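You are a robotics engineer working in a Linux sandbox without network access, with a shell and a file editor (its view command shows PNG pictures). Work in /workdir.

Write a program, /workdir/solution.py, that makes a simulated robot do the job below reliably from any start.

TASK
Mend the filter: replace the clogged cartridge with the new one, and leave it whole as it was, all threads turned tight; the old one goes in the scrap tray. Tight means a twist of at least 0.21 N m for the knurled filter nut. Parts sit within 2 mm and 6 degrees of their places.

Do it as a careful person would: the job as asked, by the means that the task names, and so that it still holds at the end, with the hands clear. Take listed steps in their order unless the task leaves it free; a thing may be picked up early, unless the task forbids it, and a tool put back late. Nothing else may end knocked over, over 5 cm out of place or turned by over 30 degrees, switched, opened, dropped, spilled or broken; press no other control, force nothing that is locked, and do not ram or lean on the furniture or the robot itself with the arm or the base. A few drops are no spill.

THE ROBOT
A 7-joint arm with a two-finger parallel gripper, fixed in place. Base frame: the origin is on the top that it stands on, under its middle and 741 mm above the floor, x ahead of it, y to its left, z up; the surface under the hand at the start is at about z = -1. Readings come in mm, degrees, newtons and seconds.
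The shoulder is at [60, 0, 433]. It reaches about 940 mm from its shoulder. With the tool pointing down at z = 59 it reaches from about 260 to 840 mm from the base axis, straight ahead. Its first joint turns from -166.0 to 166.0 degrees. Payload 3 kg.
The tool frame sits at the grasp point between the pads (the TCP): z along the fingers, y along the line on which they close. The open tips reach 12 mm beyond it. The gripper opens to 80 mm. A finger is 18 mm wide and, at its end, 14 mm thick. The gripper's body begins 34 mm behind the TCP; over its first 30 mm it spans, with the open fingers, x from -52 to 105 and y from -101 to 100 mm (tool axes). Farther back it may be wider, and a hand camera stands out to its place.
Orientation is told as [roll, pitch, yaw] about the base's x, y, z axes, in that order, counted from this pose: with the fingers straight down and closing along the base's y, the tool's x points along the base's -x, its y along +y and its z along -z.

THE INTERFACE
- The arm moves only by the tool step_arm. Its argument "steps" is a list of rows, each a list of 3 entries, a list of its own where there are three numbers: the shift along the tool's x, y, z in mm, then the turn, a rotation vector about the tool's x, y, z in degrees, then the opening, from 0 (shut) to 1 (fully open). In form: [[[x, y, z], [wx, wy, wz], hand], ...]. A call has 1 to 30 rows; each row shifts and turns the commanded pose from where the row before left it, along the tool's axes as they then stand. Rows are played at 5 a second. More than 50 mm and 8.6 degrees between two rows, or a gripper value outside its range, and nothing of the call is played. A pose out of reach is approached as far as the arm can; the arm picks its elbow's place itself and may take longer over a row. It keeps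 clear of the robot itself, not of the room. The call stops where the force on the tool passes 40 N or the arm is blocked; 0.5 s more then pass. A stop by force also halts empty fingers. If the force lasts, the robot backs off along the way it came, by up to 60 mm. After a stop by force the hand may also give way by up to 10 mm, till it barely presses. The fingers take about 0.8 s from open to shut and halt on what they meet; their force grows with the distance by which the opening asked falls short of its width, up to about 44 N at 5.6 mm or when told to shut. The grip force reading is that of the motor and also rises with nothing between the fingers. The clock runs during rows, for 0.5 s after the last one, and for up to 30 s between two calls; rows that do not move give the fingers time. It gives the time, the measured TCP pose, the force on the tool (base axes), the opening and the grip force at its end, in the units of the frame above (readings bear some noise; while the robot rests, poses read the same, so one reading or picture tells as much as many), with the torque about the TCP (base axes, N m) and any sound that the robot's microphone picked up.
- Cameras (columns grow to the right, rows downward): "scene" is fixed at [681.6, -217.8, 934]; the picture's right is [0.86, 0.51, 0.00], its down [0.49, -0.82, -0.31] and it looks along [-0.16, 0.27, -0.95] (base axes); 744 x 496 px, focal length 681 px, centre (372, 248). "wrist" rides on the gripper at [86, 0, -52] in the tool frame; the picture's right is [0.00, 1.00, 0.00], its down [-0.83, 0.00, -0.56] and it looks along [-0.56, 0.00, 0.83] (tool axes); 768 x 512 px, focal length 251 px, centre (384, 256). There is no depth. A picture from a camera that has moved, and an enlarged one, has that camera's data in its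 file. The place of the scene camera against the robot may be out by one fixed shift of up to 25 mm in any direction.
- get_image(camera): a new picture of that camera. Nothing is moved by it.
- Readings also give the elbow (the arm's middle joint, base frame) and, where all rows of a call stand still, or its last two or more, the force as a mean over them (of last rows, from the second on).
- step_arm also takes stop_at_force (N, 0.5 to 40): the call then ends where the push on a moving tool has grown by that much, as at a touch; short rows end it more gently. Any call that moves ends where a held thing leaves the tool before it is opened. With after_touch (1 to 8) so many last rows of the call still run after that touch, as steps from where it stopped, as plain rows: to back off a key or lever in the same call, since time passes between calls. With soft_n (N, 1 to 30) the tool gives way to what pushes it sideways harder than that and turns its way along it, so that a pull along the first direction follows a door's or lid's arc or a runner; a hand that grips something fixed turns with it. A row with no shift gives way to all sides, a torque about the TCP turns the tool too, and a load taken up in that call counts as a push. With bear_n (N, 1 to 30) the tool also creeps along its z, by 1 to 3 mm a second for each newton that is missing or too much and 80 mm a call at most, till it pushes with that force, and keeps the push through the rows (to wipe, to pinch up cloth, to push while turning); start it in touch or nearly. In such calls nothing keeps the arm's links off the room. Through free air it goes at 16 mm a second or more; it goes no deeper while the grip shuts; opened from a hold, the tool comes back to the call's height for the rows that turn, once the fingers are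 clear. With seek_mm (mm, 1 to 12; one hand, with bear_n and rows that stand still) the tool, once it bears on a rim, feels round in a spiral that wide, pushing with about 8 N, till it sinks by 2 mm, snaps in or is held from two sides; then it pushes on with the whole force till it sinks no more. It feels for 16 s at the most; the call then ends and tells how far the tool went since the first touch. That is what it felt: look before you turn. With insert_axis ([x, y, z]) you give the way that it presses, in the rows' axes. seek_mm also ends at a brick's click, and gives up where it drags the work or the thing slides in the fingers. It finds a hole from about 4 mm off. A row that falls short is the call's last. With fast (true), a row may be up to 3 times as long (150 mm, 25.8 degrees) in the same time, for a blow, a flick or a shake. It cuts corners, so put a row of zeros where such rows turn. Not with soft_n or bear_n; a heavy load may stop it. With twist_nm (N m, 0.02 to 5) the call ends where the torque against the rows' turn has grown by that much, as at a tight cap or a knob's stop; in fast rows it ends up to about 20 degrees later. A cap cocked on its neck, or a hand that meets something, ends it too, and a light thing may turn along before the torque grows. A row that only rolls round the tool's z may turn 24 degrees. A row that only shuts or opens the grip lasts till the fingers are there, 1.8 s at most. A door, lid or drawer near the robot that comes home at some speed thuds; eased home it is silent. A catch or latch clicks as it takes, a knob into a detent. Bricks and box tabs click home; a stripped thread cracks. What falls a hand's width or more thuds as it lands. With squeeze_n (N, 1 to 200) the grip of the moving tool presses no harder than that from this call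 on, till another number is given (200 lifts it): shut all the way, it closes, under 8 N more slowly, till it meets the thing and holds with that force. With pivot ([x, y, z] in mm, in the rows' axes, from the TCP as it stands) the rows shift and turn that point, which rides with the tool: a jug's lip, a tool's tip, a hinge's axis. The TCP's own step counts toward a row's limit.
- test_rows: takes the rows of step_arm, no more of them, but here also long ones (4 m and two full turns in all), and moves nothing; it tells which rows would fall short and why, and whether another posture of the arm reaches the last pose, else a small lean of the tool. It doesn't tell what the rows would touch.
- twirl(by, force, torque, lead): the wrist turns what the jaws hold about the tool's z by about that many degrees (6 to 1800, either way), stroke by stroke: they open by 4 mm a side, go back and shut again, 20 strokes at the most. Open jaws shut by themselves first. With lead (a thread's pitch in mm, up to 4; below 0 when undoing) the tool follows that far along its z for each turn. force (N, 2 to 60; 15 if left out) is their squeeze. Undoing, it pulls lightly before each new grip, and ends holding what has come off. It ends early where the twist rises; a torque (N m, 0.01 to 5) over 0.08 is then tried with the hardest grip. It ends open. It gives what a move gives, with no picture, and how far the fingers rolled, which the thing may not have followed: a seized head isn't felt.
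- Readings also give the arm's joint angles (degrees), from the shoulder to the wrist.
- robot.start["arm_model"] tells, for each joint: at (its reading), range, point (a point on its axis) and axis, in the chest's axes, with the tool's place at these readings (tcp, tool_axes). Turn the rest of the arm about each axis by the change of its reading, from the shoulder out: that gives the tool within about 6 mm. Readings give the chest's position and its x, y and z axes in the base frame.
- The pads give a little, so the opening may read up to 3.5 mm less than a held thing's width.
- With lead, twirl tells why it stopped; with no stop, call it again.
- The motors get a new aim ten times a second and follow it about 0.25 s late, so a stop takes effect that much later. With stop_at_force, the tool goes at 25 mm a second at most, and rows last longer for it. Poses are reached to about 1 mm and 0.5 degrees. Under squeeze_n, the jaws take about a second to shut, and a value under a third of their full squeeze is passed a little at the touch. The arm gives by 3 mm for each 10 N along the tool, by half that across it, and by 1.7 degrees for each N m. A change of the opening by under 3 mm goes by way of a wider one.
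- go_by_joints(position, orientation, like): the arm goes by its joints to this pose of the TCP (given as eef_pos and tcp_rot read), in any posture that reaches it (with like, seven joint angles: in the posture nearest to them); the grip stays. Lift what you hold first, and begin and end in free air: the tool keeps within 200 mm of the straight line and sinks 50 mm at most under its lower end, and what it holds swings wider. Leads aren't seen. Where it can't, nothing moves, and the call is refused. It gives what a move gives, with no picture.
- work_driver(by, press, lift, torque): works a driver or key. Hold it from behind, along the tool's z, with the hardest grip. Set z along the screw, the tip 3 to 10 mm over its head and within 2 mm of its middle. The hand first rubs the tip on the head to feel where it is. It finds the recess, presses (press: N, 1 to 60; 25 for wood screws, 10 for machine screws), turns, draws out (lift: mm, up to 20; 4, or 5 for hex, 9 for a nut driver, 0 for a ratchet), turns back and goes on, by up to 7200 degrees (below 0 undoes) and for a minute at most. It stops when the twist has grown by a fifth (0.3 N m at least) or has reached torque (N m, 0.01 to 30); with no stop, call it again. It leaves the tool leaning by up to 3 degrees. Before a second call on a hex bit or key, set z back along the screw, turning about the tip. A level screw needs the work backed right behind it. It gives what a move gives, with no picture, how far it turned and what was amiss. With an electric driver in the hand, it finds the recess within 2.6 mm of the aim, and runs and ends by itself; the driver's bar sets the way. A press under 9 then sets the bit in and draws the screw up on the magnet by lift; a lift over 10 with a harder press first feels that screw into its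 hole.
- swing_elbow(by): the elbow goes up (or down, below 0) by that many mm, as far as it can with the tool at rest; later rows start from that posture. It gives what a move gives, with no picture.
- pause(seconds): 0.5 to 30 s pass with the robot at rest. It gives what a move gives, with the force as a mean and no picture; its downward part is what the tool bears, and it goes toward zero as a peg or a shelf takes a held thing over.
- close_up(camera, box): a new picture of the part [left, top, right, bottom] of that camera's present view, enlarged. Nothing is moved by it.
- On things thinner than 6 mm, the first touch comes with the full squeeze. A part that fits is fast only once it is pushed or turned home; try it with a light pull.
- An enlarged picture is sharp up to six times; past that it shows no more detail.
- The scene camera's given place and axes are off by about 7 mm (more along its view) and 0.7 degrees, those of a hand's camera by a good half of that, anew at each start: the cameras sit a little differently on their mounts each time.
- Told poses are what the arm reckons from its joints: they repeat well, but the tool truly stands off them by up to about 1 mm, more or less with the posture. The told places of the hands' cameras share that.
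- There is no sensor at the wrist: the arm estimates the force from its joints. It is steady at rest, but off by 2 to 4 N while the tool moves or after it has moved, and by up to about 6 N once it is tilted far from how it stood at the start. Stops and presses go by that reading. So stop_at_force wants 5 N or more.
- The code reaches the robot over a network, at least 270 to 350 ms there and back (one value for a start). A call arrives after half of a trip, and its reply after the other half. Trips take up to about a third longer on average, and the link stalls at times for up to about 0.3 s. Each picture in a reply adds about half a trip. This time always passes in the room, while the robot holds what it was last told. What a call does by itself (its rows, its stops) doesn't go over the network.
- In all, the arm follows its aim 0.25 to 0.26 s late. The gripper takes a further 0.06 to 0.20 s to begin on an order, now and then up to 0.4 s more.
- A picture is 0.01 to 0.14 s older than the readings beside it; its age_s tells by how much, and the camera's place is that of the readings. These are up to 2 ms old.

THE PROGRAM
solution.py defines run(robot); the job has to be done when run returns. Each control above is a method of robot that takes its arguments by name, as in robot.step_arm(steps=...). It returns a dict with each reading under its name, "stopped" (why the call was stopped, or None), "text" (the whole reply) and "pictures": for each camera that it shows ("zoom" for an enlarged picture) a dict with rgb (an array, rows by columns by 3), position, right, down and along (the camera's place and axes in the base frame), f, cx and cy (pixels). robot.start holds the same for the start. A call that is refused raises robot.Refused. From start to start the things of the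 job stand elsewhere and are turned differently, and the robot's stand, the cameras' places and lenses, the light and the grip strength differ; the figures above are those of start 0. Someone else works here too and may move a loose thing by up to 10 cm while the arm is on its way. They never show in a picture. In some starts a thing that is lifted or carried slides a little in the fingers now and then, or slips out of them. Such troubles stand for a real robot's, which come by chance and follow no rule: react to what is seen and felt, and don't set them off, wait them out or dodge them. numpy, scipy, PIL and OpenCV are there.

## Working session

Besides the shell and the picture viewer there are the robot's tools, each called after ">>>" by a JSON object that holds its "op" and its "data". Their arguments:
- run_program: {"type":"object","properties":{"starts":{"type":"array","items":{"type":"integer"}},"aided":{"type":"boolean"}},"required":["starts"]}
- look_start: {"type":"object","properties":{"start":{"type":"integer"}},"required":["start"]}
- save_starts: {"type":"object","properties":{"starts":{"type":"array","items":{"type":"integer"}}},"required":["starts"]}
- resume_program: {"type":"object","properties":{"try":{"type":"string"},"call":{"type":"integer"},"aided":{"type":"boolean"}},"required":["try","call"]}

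Start 0 reads:
time: 0.0
eef_pos: [485.3, 2.7, 329.4]
tcp_rot: [0.0, -0.3, 0.0]
ft_force: [0.0, 0.0, 0.0]
ft_torque: [0.0, 0.0, 0.0]
width: 79.9
gripper_force: 0.1
joint angles: [0.6, -12.3, -0.2, 149.1, -0.1, 43.0, 0.5]
elbow: [72.9, -0.1, 759.0]
chest position: [0.0, -0.1, 433.0]
chest axes: [[1.0, 0.0, 0.0], [0.0, 1.0, 0.0], [0.0, 0.0, 1.0]]
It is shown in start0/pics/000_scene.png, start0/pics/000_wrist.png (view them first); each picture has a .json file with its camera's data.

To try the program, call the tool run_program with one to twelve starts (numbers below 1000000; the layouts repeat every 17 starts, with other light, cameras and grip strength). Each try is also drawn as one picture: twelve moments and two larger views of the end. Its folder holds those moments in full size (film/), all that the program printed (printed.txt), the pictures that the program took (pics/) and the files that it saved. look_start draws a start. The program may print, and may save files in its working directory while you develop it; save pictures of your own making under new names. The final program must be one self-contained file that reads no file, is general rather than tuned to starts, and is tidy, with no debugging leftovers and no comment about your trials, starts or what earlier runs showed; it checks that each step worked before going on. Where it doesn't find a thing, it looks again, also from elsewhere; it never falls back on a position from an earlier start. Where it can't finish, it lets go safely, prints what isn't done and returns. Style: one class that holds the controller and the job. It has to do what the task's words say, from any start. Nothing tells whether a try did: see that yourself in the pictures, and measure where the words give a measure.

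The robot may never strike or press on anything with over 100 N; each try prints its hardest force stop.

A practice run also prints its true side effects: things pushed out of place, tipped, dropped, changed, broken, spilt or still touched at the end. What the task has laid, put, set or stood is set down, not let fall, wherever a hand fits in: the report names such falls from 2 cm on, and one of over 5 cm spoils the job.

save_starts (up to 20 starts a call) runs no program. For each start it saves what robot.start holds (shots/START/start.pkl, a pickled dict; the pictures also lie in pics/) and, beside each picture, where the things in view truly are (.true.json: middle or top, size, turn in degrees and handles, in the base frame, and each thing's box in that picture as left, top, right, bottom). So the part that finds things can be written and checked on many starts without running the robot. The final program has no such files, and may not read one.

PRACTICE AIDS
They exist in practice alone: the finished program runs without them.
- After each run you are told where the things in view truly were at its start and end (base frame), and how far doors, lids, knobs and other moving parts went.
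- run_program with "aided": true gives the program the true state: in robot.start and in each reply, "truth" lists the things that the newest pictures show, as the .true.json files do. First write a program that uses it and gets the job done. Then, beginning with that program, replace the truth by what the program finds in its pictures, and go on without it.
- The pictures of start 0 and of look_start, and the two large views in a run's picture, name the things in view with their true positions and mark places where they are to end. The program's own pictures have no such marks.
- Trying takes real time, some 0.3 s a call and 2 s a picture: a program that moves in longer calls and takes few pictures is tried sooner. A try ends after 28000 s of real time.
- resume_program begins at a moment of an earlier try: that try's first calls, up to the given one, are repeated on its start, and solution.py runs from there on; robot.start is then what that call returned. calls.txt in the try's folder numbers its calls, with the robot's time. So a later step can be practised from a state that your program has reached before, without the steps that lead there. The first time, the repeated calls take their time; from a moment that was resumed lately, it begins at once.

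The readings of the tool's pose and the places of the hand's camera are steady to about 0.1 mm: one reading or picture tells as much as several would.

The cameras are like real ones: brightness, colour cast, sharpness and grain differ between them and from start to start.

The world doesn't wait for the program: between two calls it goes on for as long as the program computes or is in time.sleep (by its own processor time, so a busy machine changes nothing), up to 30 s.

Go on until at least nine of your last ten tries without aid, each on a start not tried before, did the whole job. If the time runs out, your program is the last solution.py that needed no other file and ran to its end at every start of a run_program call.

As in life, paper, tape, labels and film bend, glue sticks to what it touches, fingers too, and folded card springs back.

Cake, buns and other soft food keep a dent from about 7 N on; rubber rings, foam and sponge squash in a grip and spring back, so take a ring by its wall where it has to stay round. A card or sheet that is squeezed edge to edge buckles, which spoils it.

```bash
cd /workdir; ls -laR . | head -50; cat start0/pics/*.json
```

```text
.:
total 16
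drwxr-xr-x  4 agent agent 4096 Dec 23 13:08 .
drwxr-xr-x 22 root  root  4096 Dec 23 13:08 ..
drwxr-xr-x  2 agent agent 4096 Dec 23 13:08 pics
drwxr-xr-x  3 agent agent 4096 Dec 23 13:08 start0

./pics:
total 8
drwxr-xr-x 2 agent agent 4096 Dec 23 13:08 .
drwxr-xr-x 4 agent agent 4096 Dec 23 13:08 ..

./start0:
total 12
drwxr-xr-x 3 agent agent 4096 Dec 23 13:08 .
drwxr-xr-x 4 agent agent 4096 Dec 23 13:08 ..
drwxr-xr-x 2 agent agent 4096 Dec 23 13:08 pics

./start0/pics:
total 932
drwxr-xr-x 2 agent agent   4096 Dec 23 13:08 .
drwxr-xr-x 3 agent agent   4096 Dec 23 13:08 ..
-rw-r--r-- 1 agent agent    192 Jan  1  1970 000_scene.json
-rw-r--r-- 1 agent agent 480954 Jan  1  1970 000_scene.png
-rw-r--r-- 1 agent agent    191 Jan  1  1970 000_wrist.json
-rw-r--r-- 1 agent agent 452585 Jan  1  1970 000_wrist.png
{"position": [681.6, -217.8, 934.0], "right": [0.8585, 0.5128, 0.0], "down": [0.4872, -0.8156, -0.312], "along": [-0.16, 0.2679, -0.9501], "f": 681.4, "cx": 372.0, "cy": 248.0, "age_s": 0.112}{"position": [399.1, 3.4, 380.9], "right": [0.0009, 1.0, -0.0016], "down": [0.8256, 0.0001, 0.5642], "along": [0.5642, -0.0019, -0.8256], "f": 251.0, "cx": 384.0, "cy": 256.0, "age_s": 0.126}
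```

View /workdir/start0/pics/000_scene.png

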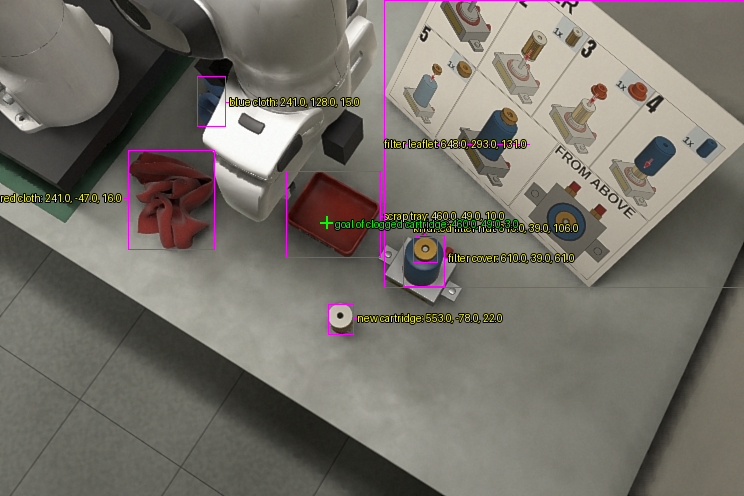

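View /workdir/start0/pics/000_wrist.png

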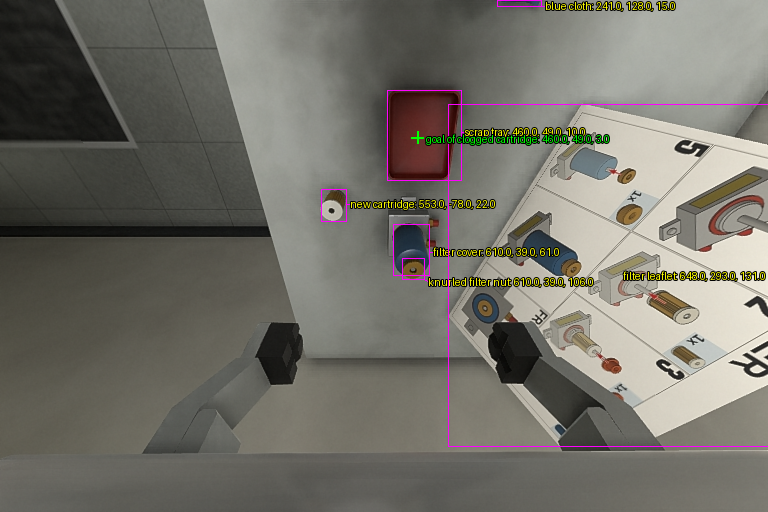

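>>> {"op": "save_starts", "data": {"starts": [0,1,2,3,4,5,6,7,8,9,10,11,12,13,14,15,16]}}

```text
shots/0: start.pkl, pics/000_scene.true.json, pics/000_wrist.true.json
shots/1: start.pkl, pics/000_scene.true.json, pics/000_wrist.true.json
shots/2: start.pkl, pics/000_scene.true.json, pics/000_wrist.true.json
shots/3: start.pkl, pics/000_scene.true.json, pics/000_wrist.true.json
shots/4: start.pkl, pics/000_scene.true.json, pics/000_wrist.true.json
shots/5: start.pkl, pics/000_scene.true.json, pics/000_wrist.true.json
shots/6: start.pkl, pics/000_scene.true.json, pics/000_wrist.true.json
shots/7: start.pkl, pics/000_scene.true.json, pics/000_wrist.true.json
shots/8: start.pkl, pics/000_scene.true.json, pics/000_wrist.true.json
shots/9: start.pkl, pics/000_scene.true.json, pics/000_wrist.true.json
shots/10: start.pkl, pics/000_scene.true.json, pics/000_wrist.true.json
shots/11: start.pkl, pics/000_scene.true.json, pics/000_wrist.true.json
shots/12: start.pkl, pics/000_scene.true.json, pics/000_wrist.true.json
shots/13: start.pkl, pics/000_scene.true.json, pics/000_wrist.true.json
shots/14: start.pkl, pics/000_scene.true.json, pics/000_wrist.true.json
shots/15: start.pkl, pics/000_scene.true.json, pics/000_wrist.true.json
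shots/16: start.pkl, pics/000_scene.true.json, pics/000_wrist.true.json
```

```bash
cd /workdir; ls -R shots | head -40; cat shots/0/pics/*.true.json; nproc; free -g; python3 -c "import cv2,scipy,numpy,sys;print(cv2.__version__,scipy.__version__,numpy.__version__,sys.version)"; pip list 2>/dev/null
```

```text
shots:
0
1
10
11
12
13
14
15
16
2
3
4
5
6
7
8
9

shots/0:
pics
start.pkl

shots/0/pics:
000_scene.json
000_scene.png
000_scene.true.json
000_wrist.json
000_wrist.png
000_wrist.true.json

shots/1:
pics
start.pkl

shots/1/pics:
000_scene.json
000_scene.png
000_scene.true.json
000_wrist.json
{"time_s": 0.0, "things": [{"name": "new cartridge", "centre": [553.0, -78.0, 22.0], "size": [32.0, 32.0, 46.0], "yaw": 94.0, "tilt": 0, "foot_top_z": [-1.0, 45.0], "box": [328, 304, 353, 334]}, {"name": "filter cover", "centre": [610.0, 39.0, 61.0], "size": [50.0, 50.0, 74.0], "yaw": 0.0, "tilt": 0, "foot_top_z": [24.0, 98.0], "box": [403, 235, 444, 286]}, {"name": "knurled filter nut", "centre": [610.0, 39.0, 106.0], "size": [30.0, 30.0, 16.0], "yaw": 0.0, "tilt": 0, "foot_top_z": [98.0, 114.0], "box": [413, 237, 437, 262]}, {"name": "scrap tray", "top": [460.0, 49.0, 3.0], "size": [100.0, 80.0], "yaw": 180.0}, {"name": "scrap tray", "centre": [460.0, 49.0, 10.0], "size": [110.0, 90.0, 22.0], "yaw": 0.0, "tilt": 0, "foot_top_z": [-1.0, 21.0], "box": [286, 171, 380, 257]}, {"name": "red cloth", "centre": [241.0, -47.0, 16.0], "corners": [[230.0, -118.0, 1.0], [305.0, -104.0, 6.0], [284.0, 2.0, 19.0], [163.0, -16.0, -1.0]], "top_z": 59.0, "own_corners": [[302.0, -57.0, -1.0], [230.0, -118.0, 1.0], [193.0, -23.0, -1.0], [192.0, -45.0, 59.0]], "lies_open": 0.2, "box": [128, 150, 214, 249]}, {"name": "filter leaflet", "centre": [648.0, 293.0, 131.0], "size": [420.0, 193.0, 265.0],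 "yaw": -16.0, "tilt": 0, "foot_top_z": [-1.0, 264.0], "box": [384, 0, 744, 287]}, {"name": "blue cloth", "centre": [241.0, 128.0, 15.0], "corners": [[293.0, 59.0, 11.0], [327.0, 168.0, 2.0], [189.0, 182.0, 2.0], [199.0, 81.0, 14.0]], "top_z": 52.0, "own_corners": [[238.0, 183.0, -1.0], [208.0, 139.0, -1.0], [244.0, 48.0, 1.0], [312.0, 134.0, 0.0]], "lies_open": 0.24, "box": [197, 76, 225, 126]}]}{"time_s": 0.0, "things": [{"name": "new cartridge", "centre": [553.0, -78.0, 22.0], "size": [32.0, 32.0, 46.0], "yaw": 94.0, "tilt": 0, "foot_top_z": [-1.0, 45.0], "box": [321, 189, 346, 221]}, {"name": "filter cover", "centre": [610.0, 39.0, 61.0], "size": [50.0, 50.0, 74.0], "yaw": 0.0, "tilt": 0, "foot_top_z": [24.0, 98.0], "box": [393, 224, 429, 275]}, {"name": "knurled filter nut", "centre": [610.0, 39.0, 106.0], "size": [30.0, 30.0, 16.0], "yaw": 0.0, "tilt": 0, "foot_top_z": [98.0, 114.0], "box": [402, 258, 424, 279]}, {"name": "scrap tray", "top": [460.0, 49.0, 3.0], "size": [100.0, 80.0], "yaw": 180.0}, {"name": "scrap tray", "centre": [460.0, 49.0, 10.0], "size": [110.0, 90.0, 22.0], "yaw": 0.0, "tilt": 0, "foot_top_z": [-1.0, 21.0], "box": [387, 90, 461, 180]}, {"name": "red cloth", "centre": [241.0, -47.0, 16.0], "corners": [[230.0, -118.0, 1.0], [305.0, -104.0, 6.0], [284.0, 2.0, 19.0], [163.0, -16.0, -1.0]], "top_z": 59.0, "own_corners": [[302.0, -57.0, -1.0], [230.0, -118.0, 1.0], [193.0, -23.0, -1.0], [192.0, -45.0, 59.0]], "lies_open": 0.2}, {"name": "filter leaflet", "centre": [648.0, 293.0, 131.0], "size": [420.0, 193.0, 265.0], "yaw": -16.0, "tilt": 0, "foot_top_z": [-1.0, 264.0], "box": [448, 104, 768, 446]}, {"name": "blue cloth", "centre": [241.0, 128.0, 15.0], "corners": [[293.0, 59.0, 11.0], [327.0, 168.0, 2.0], [189.0, 182.0, 2.0], [199.0, 81.0, 14.0]],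 "top_z": 52.0, "own_corners": [[238.0, 183.0, -1.0], [208.0, 139.0, -1.0], [244.0, 48.0, 1.0], [312.0, 134.0, 0.0]], "lies_open": 0.24, "box": [497, 0, 541, 6]}]}2
               total        used        free      shared  buff/cache   available
Mem:               3           0           3           0           0           3
Swap:              0           0           0
4.12.0 1.16.1 2.3.5 3.13.15 (main, Aug  5 2026, 12:25:43) [GCC 15.3.0]
```

```bash
cd /workdir; cat > dev_info.py <<'E'
import json,pickle,numpy as np,cv2
for s in range(17):
    d=pickle.load(open(f'shots/{s}/start.pkl','rb'))
    if s==0:
        for k,v in d.items():
            if k!='pictures': print(k,v)
    print('---',s,d['eef_pos'],d['tcp_rot'],d['chest position'] if 'chest position' in d else '', d['pictures']['scene']['position'],d['pictures']['scene']['f'],d['pictures']['wrist']['f'],d['pictures']['wrist']['position'])
    seen={}
    for c in ('scene','wrist'):
        for t in json.load(open(f'shots/{s}/pics/000_{c}.true.json'))['things']:
            if 'centre' in t: seen.setdefault(t['name'],[t,''])[1]+=c[0] if 'box' in t else ''
    for n,(t,w) in seen.items(): print('   ',n,t['centre'],t.get('size'),t.get('yaw'),t.get('foot_top_z'),w)
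for c in ('scene','wrist'):
    ims=[cv2.imread(f'shots/{s}/pics/000_{c}.png') for s in range(17)]
    ims.append(ims[0]*0)
    for k in range(3):
        g=ims[k*6:k*6+6]
        cv2.imwrite(f'm_{c}{k}.png',np.vstack([np.hstack(g[i*2:i*2+2]) for i in range(3)]))
E
python3 dev_info.py
```

```text
stopped None
text time: 0.0
eef_pos: [485.3, 2.7, 329.4]
tcp_rot: [0.0, -0.3, 0.0]
ft_force: [0.0, 0.0, 0.0]
ft_torque: [0.0, 0.0, 0.0]
width: 79.9
gripper_force: 0.1
joint angles: [0.6, -12.3, -0.2, 149.1, -0.1, 43.0, 0.5]
elbow: [72.9, -0.1, 759.0]
chest position: [0.0, -0.1, 433.0]
chest axes: [[1.0, 0.0, 0.0], [0.0, 1.0, 0.0], [0.0, 0.0, 1.0]]
time 0.0
eef_pos [485.3, 2.7, 329.4]
tcp_rot [0.0, -0.3, 0.0]
ft_force [0.0, 0.0, 0.0]
ft_torque [0.0, 0.0, 0.0]
width 79.9
gripper_force 0.1
joint angles [0.6, -12.3, -0.2, 149.1, -0.1, 43.0, 0.5]
elbow [72.9, -0.1, 759.0]
chest position [0.0, -0.1, 433.0]
chest axes [[1.0, 0.0, 0.0], [0.0, 1.0, 0.0], [0.0, 0.0, 1.0]]
arm_model {'at': [0.59, -12.29, -0.24, 149.06, -0.12, 42.97, 0.47], 'range': [[-164.0, 164.0], [-99.0, 99.0], [-164.0, 164.0], [6.0, 174.0], [-164.0, 164.0], [-33.0, 179.0], [-209.0, 119.0]], 'point': [[60.0, 0.0, 0.0], [60.0, 0.0, 0.0], [-7.3, -0.7, 308.8], [73.3, -0.2, 326.4], [396.5, 2.0, 103.1], [396.5, 2.0, 103.1], [484.9, 2.6, -3.5]], 'axis': [[0.0, 0.0, 1.0], [-0.0104, 0.9999, 0.0], [-0.2129, -0.0022, 0.9771], [-0.0062, 1.0, 0.0009], [0.6849, 0.0049, -0.7286], [-0.0077, 1.0, -0.0005], [0.0045, -0.0004, -1.0]], 'slides': [False, False, False, False, False, False, False], 'tcp': [485.4, 2.6, -103.5], 'tool_axes': [[-1.0, 0.0005, -0.0045], [0.0005, 1.0, -0.0004], [0.0045, -0.0004, -1.0]]}
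--- 0 [485.3, 2.7, 329.4] [0.0, -0.3, 0.0] [0.0, -0.1, 433.0] [ 681.6 -217.8  934. ] 681.4 251.0 [399.1   3.4 380.9]
    new cartridge [553.0, -78.0, 22.0] [32.0, 32.0, 46.0] 94.0 [-1.0, 45.0] sw
    filter cover [610.0, 39.0, 61.0] [50.0, 50.0, 74.0] 0.0 [24.0, 98.0] sw
    knurled filter nut [610.0, 39.0, 106.0] [30.0, 30.0, 16.0] 0.0 [98.0, 114.0] sw
    scrap tray [460.0, 49.0, 10.0] [110.0, 90.0, 22.0] 0.0 [-1.0, 21.0] sw
    red cloth [241.0, -47.0, 16.0] None None None s
    filter leaflet [648.0, 293.0, 131.0] [420.0, 193.0, 265.0] -16.0 [-1.0, 264.0] sw
    blue cloth [241.0, 128.0, 15.0] None None None sw
--- 1 [457.7, 160.8, 324.9] [0.0, 0.0, -0.1] [-0.1, 0.1, 433.0] [  50.7 -549.5  440.6] 681.4 251.0 [372.1 160.3 377. ]
    new cartridge [721.0, -91.0, 22.0] [32.0, 32.0, 46.0] 3.0 [-1.0, 45.0] sw
    filter cover [660.0, 39.0, 61.0] [50.0, 50.0, 74.0] 0.0 [24.0, 98.0] sw
    knurled filter nut [660.0, 39.0, 106.0] [30.0, 30.0, 16.0] 0.0 [98.0, 114.0] sw
    filter leaflet [610.0, 283.0, 131.0] [420.0, 193.0, 265.0] -5.0 [-1.0, 264.0] sw
    scrap tray [510.0, 49.0, 10.0] [110.0, 90.0, 22.0] 0.0 [-1.0, 21.0] sw
    blue cloth [291.0, 128.0, 15.0] None None None sw
    red cloth [291.0, -48.0, 16.0] None None None sw
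--- 2 [416.6, -175.1, 359.6] [0.0, 0.0, -0.1] [0.0, 0.2, 433.1] [ -78.  -269.7  464.4] 681.4 251.0 [ 329.8 -174.5  411.6]
    new cartridge [490.0, -44.0, 22.0] [32.0, 32.0, 46.0] 171.0 [-1.0, 45.0] sw
    filter cover [610.0, -61.0, 61.0] [50.0, 50.0, 74.0] 0.0 [24.0, 98.0] sw
    knurled filter nut [610.0, -61.0, 106.0] [30.0, 30.0, 16.0] 0.0 [98.0, 114.0] sw
    scrap tray [565.0, -165.0, 10.0] [110.0, 90.0, 22.0] -50.0 [-1.0, 21.0] sw
    red cloth [241.0, -147.0, 16.0] None None None w
    blue cloth [241.0, 28.0, 15.0] None None None w
--- 3 [439.3, -205.2, 322.8] [0.0, 0.1, 0.0] [-0.0, 0.0, 433.2] [  -4.8 -473.   415.6] 681.4 251.0 [ 353.8 -204.4  373.8]
    new cartridge [682.0, -107.0, 22.0] [32.0, 32.0, 46.0] 48.0 [-1.0, 45.0] sw
    filter cover [660.0, -11.0, 61.0] [50.0, 50.0, 74.0] 0.0 [24.0, 98.0] sw
    knurled filter nut [660.0, -11.0, 106.0] [30.0, 30.0, 16.0] 0.0 [98.0, 114.0] sw
    scrap tray [526.0, -175.0, 10.0] [110.0, 90.0, 22.0] -179.0 [-1.0, 21.0] sw
    red cloth [291.0, -97.0, 16.0] None None None sw
    blue cloth [291.0, 78.0, 15.0] None None None sw
--- 4 [521.9, -65.2, 398.1] [0.0, 0.1, 0.3] [0.0, -0.0, 432.9] [  25.5 -621.2  365.1] 657.8 251.0 [434.5 -65.2 450. ]
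    new cartridge [563.0, -100.0, 22.0] [32.0, 32.0, 46.0] -125.0 [-1.0, 45.0] sw
    filter cover [610.0, 39.0, 61.0] [50.0, 50.0, 74.0] 0.0 [24.0, 98.0] sw
    knurled filter nut [610.0, 39.0, 106.0] [30.0, 30.0, 16.0] 0.0 [98.0, 114.0] sw
    scrap tray [436.0, -68.0, 10.0] [110.0, 90.0, 22.0] 131.0 [-1.0, 21.0] sw
    filter leaflet [648.0, 218.0, 131.0] [420.0, 193.0, 265.0] 12.0 [-1.0, 264.0] sw
--- 5 [488.4, 171.3, 355.2] [-0.1, 0.0, 0.1] [-0.2, 0.0, 433.0] [ -47.2 -852.   427.5] 681.4 251.0 [402.5 170.4 407.3]
    new cartridge [668.0, -38.0, 22.0] [32.0, 32.0, 46.0] 154.0 [-1.0, 45.0] sw
    filter cover [760.0, 89.0, 61.0] [50.0, 50.0, 74.0] 0.0 [24.0, 98.0] sw
    knurled filter nut [760.0, 89.0, 106.0] [30.0, 30.0, 16.0] 0.0 [98.0, 114.0] sw
    blue cloth [391.0, 178.0, 15.0] None None None sw
    scrap tray [610.0, 99.0, 10.0] [110.0, 90.0, 22.0] 0.0 [-1.0, 21.0] sw
    red cloth [391.0, 3.0, 16.0] None None None sw
--- 6 [443.7, 331.5, 348.9] [-0.1, 0.0, 0.0] [0.2, -0.0, 433.0] [-339.7 -459.7  591.9] 681.4 251.0 [356.8 332.  401. ]
    new cartridge [475.0, -56.0, 22.0] [32.0, 32.0, 46.0] -112.0 [-1.0, 45.0] sw
    filter cover [660.0, 89.0, 61.0] [50.0, 50.0, 74.0] 0.0 [24.0, 98.0] sw
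    knurled filter nut [660.0, 89.0, 106.0] [30.0, 30.0, 16.0] 0.0 [98.0, 114.0] sw
    blue cloth [291.0, 178.0, 15.0] None None None sw
    filter leaflet [773.0, 375.0, 131.0] [420.0, 193.0, 265.0] 0.0 [-1.0, 264.0] sw
    scrap tray [519.0, 74.0, 10.0] [110.0, 90.0, 22.0] 160.0 [-1.0, 21.0] sw
--- 7 [428.5, -260.6, 343.5] [0.0, 0.0, 0.0] [-0.3, -0.1, 433.0] [ 220.1 -755.1  393.4] 681.4 251.0 [ 342.6 -259.9  395.5]
    new cartridge [650.0, -128.0, 22.0] [32.0, 32.0, 46.0] -166.0 [-1.0, 45.0] sw
    filter cover [660.0, -11.0, 61.0] [50.0, 50.0, 74.0] 0.0 [24.0, 98.0] sw
    knurled filter nut [660.0, -11.0, 106.0] [30.0, 30.0, 16.0] 0.0 [98.0, 114.0] sw
    red cloth [291.0, -98.0, 16.0] None None None sw
    scrap tray [510.0, -1.0, 10.0] [110.0, 90.0, 22.0] 0.0 [-1.0, 21.0] sw
--- 8 [461.9, 107.5, 345.1] [0.0, 0.0, -0.1] [0.1, -0.1, 433.1] [ -64.4 -235.8  325.2] 681.4 251.0 [374.9 108.6 397.5]
    new cartridge [520.0, -102.0, 22.0] [32.0, 32.0, 46.0] 63.0 [-1.0, 45.0] sw
    filter cover [760.0, -11.0, 61.0] [50.0, 50.0, 74.0] 0.0 [24.0, 98.0] sw
    knurled filter nut [760.0, -11.0, 106.0] [30.0, 30.0, 16.0] 0.0 [98.0, 114.0] sw
    blue cloth [391.0, 78.0, 15.0] None None None sw
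    red cloth [391.0, -98.0, 16.0] None None None sw
--- 9 [442.0, 230.0, 342.1] [-0.1, 0.1, -0.2] [0.1, 0.0, 432.8] [-119.8 -508.5  355.9] 681.4 251.0 [356.8 230.6 394.3]
    new cartridge [556.0, 58.0, 22.0] [32.0, 32.0, 46.0] 114.0 [-1.0, 45.0] sw
    filter cover [610.0, -61.0, 61.0] [50.0, 50.0, 74.0] 0.0 [24.0, 98.0] sw
    knurled filter nut [610.0, -61.0, 106.0] [30.0, 30.0, 16.0] 0.0 [98.0, 114.0] sw
    filter leaflet [529.0, 232.0, 131.0] [420.0, 193.0, 265.0] 4.0 [-1.0, 264.0] sw
    blue cloth [241.0, 28.0, 15.0] None None None sw
--- 10 [450.1, -202.9, 361.5] [0.0, 0.0, 0.0] [-0.0, 0.0, 433.0] [   4.  -486.9  356.5] 681.4 251.0 [ 363.4 -202.1  413.6]
    new cartridge [698.0, 197.0, 22.0] [32.0, 32.0, 46.0] -39.0 [-1.0, 45.0] sw
    filter cover [710.0, 89.0, 61.0] [50.0, 50.0, 74.0] 0.0 [24.0, 98.0] sw
    knurled filter nut [710.0, 89.0, 106.0] [30.0, 30.0, 16.0] 0.0 [98.0, 114.0] sw
    scrap tray [534.0, -60.0, 10.0] [110.0, 90.0, 22.0] -92.0 [-1.0, 21.0] sw
    red cloth [341.0, 3.0, 16.0] None None None sw
--- 11 [347.8, -355.6, 381.3] [0.0, 0.0, -0.1] [-0.1, -0.0, 433.0] [ -71.8 -458.8  536.2] 681.4 251.0 [ 260.9 -356.2  433. ]
    new cartridge [683.0, -100.0, 22.0] [32.0, 32.0, 46.0] -22.0 [-1.0, 45.0] sw
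    filter cover [710.0, -11.0, 61.0] [50.0, 50.0, 74.0] 0.0 [24.0, 98.0] sw
    knurled filter nut [710.0, -11.0, 106.0] [30.0, 30.0, 16.0] 0.0 [98.0, 114.0] sw
    red cloth [341.0, -98.0, 16.0] None None None sw
--- 12 [431.3, 62.5, 331.1] [0.0, 0.0, -0.1] [0.1, -0.1, 433.1] [  -3.2 -493.8  404. ] 619.9 251.0 [344.8  61.8 383.3]
    new cartridge [616.0, 115.0, 22.0] [32.0, 32.0, 46.0] 36.0 [-1.0, 45.0] sw
    filter cover [660.0, 39.0, 61.0] [50.0, 50.0, 74.0] 0.0 [24.0, 98.0] sw
    knurled filter nut [660.0, 39.0, 106.0] [30.0, 30.0, 16.0] 0.0 [98.0, 114.0] sw
    blue cloth [291.0, 128.0, 15.0] None None None sw
    red cloth [291.0, -48.0, 16.0] None None None sw
    scrap tray [471.0, -98.0, 10.0] [110.0, 90.0, 22.0] -102.0 [-1.0, 21.0] sw
--- 13 [512.4, 226.2, 310.3] [0.0, 0.0, 0.0] [-0.2, -0.1, 433.1] [-169.9 -638.1  559.3] 681.4 251.0 [426.6 226.7 362.4]
    new cartridge [642.0, 126.0, 22.0] [32.0, 32.0, 46.0] -94.0 [-1.0, 45.0] sw
    filter cover [660.0, 39.0, 61.0] [50.0, 50.0, 74.0] 0.0 [24.0, 98.0] sw
    knurled filter nut [660.0, 39.0, 106.0] [30.0, 30.0, 16.0] 0.0 [98.0, 114.0] sw
    filter leaflet [636.0, 311.0, 131.0] [420.0, 193.0, 265.0] 15.0 [-1.0, 264.0] sw
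    scrap tray [510.0, 49.0, 10.0] [110.0, 90.0, 22.0] 0.0 [-1.0, 21.0] sw
    blue cloth [291.0, 128.0, 15.0] None None None sw
--- 14 [447.4, 48.8, 392.0] [0.0, 0.0, -0.1] [-0.0, 0.0, 432.9] [ -57.1 -450.4  378.8] 681.4 251.0 [361.4  48.3 444.4]
    new cartridge [762.0, -172.0, 22.0] [32.0, 32.0, 46.0] 126.0 [-1.0, 45.0] sw
    filter cover [760.0, -11.0, 61.0] [50.0, 50.0, 74.0] 0.0 [24.0, 98.0] sw
    knurled filter nut [760.0, -11.0, 106.0] [30.0, 30.0, 16.0] 0.0 [98.0, 114.0] sw
    blue cloth [391.0, 78.0, 15.0] None None None sw
    red cloth [391.0, -98.0, 16.0] None None None sw
    scrap tray [610.0, -1.0, 10.0] [110.0, 90.0, 22.0] 0.0 [-1.0, 21.0] sw
--- 15 [529.3, 111.6, 347.2] [0.0, -0.1, -0.1] [0.0, -0.1, 433.1] [  10.2 -525.   476.1] 681.4 251.0 [442.3 111.3 399. ]
    new cartridge [590.0, -112.0, 22.0] [32.0, 32.0, 46.0] 160.0 [-1.0, 45.0] sw
    filter cover [660.0, 39.0, 61.0] [50.0, 50.0, 74.0] 0.0 [24.0, 98.0] sw
    knurled filter nut [660.0, 39.0, 106.0] [30.0, 30.0, 16.0] 0.0 [98.0, 114.0] sw
    filter leaflet [586.0, 307.0, 131.0] [420.0, 193.0, 265.0] 1.0 [-1.0, 264.0] sw
    scrap tray [510.0, 49.0, 10.0] [110.0, 90.0, 22.0] 0.0 [-1.0, 21.0] sw
    blue cloth [291.0, 128.0, 15.0] None None None sw
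    red cloth [291.0, -48.0, 16.0] None None None s
--- 16 [406.0, -332.9, 351.6] [0.0, 0.0, 0.0] [0.0, -0.1, 432.9] [  59.3 -548.2  519.7] 681.4 251.0 [ 319.  -332.1  403.6]
    new cartridge [557.0, 60.0, 22.0] [32.0, 32.0, 46.0] -164.0 [-1.0, 45.0] sw
    filter cover [660.0, 39.0, 61.0] [50.0, 50.0, 74.0] 0.0 [24.0, 98.0] sw
    knurled filter nut [660.0, 39.0, 106.0] [30.0, 30.0, 16.0] 0.0 [98.0, 114.0] sw
```

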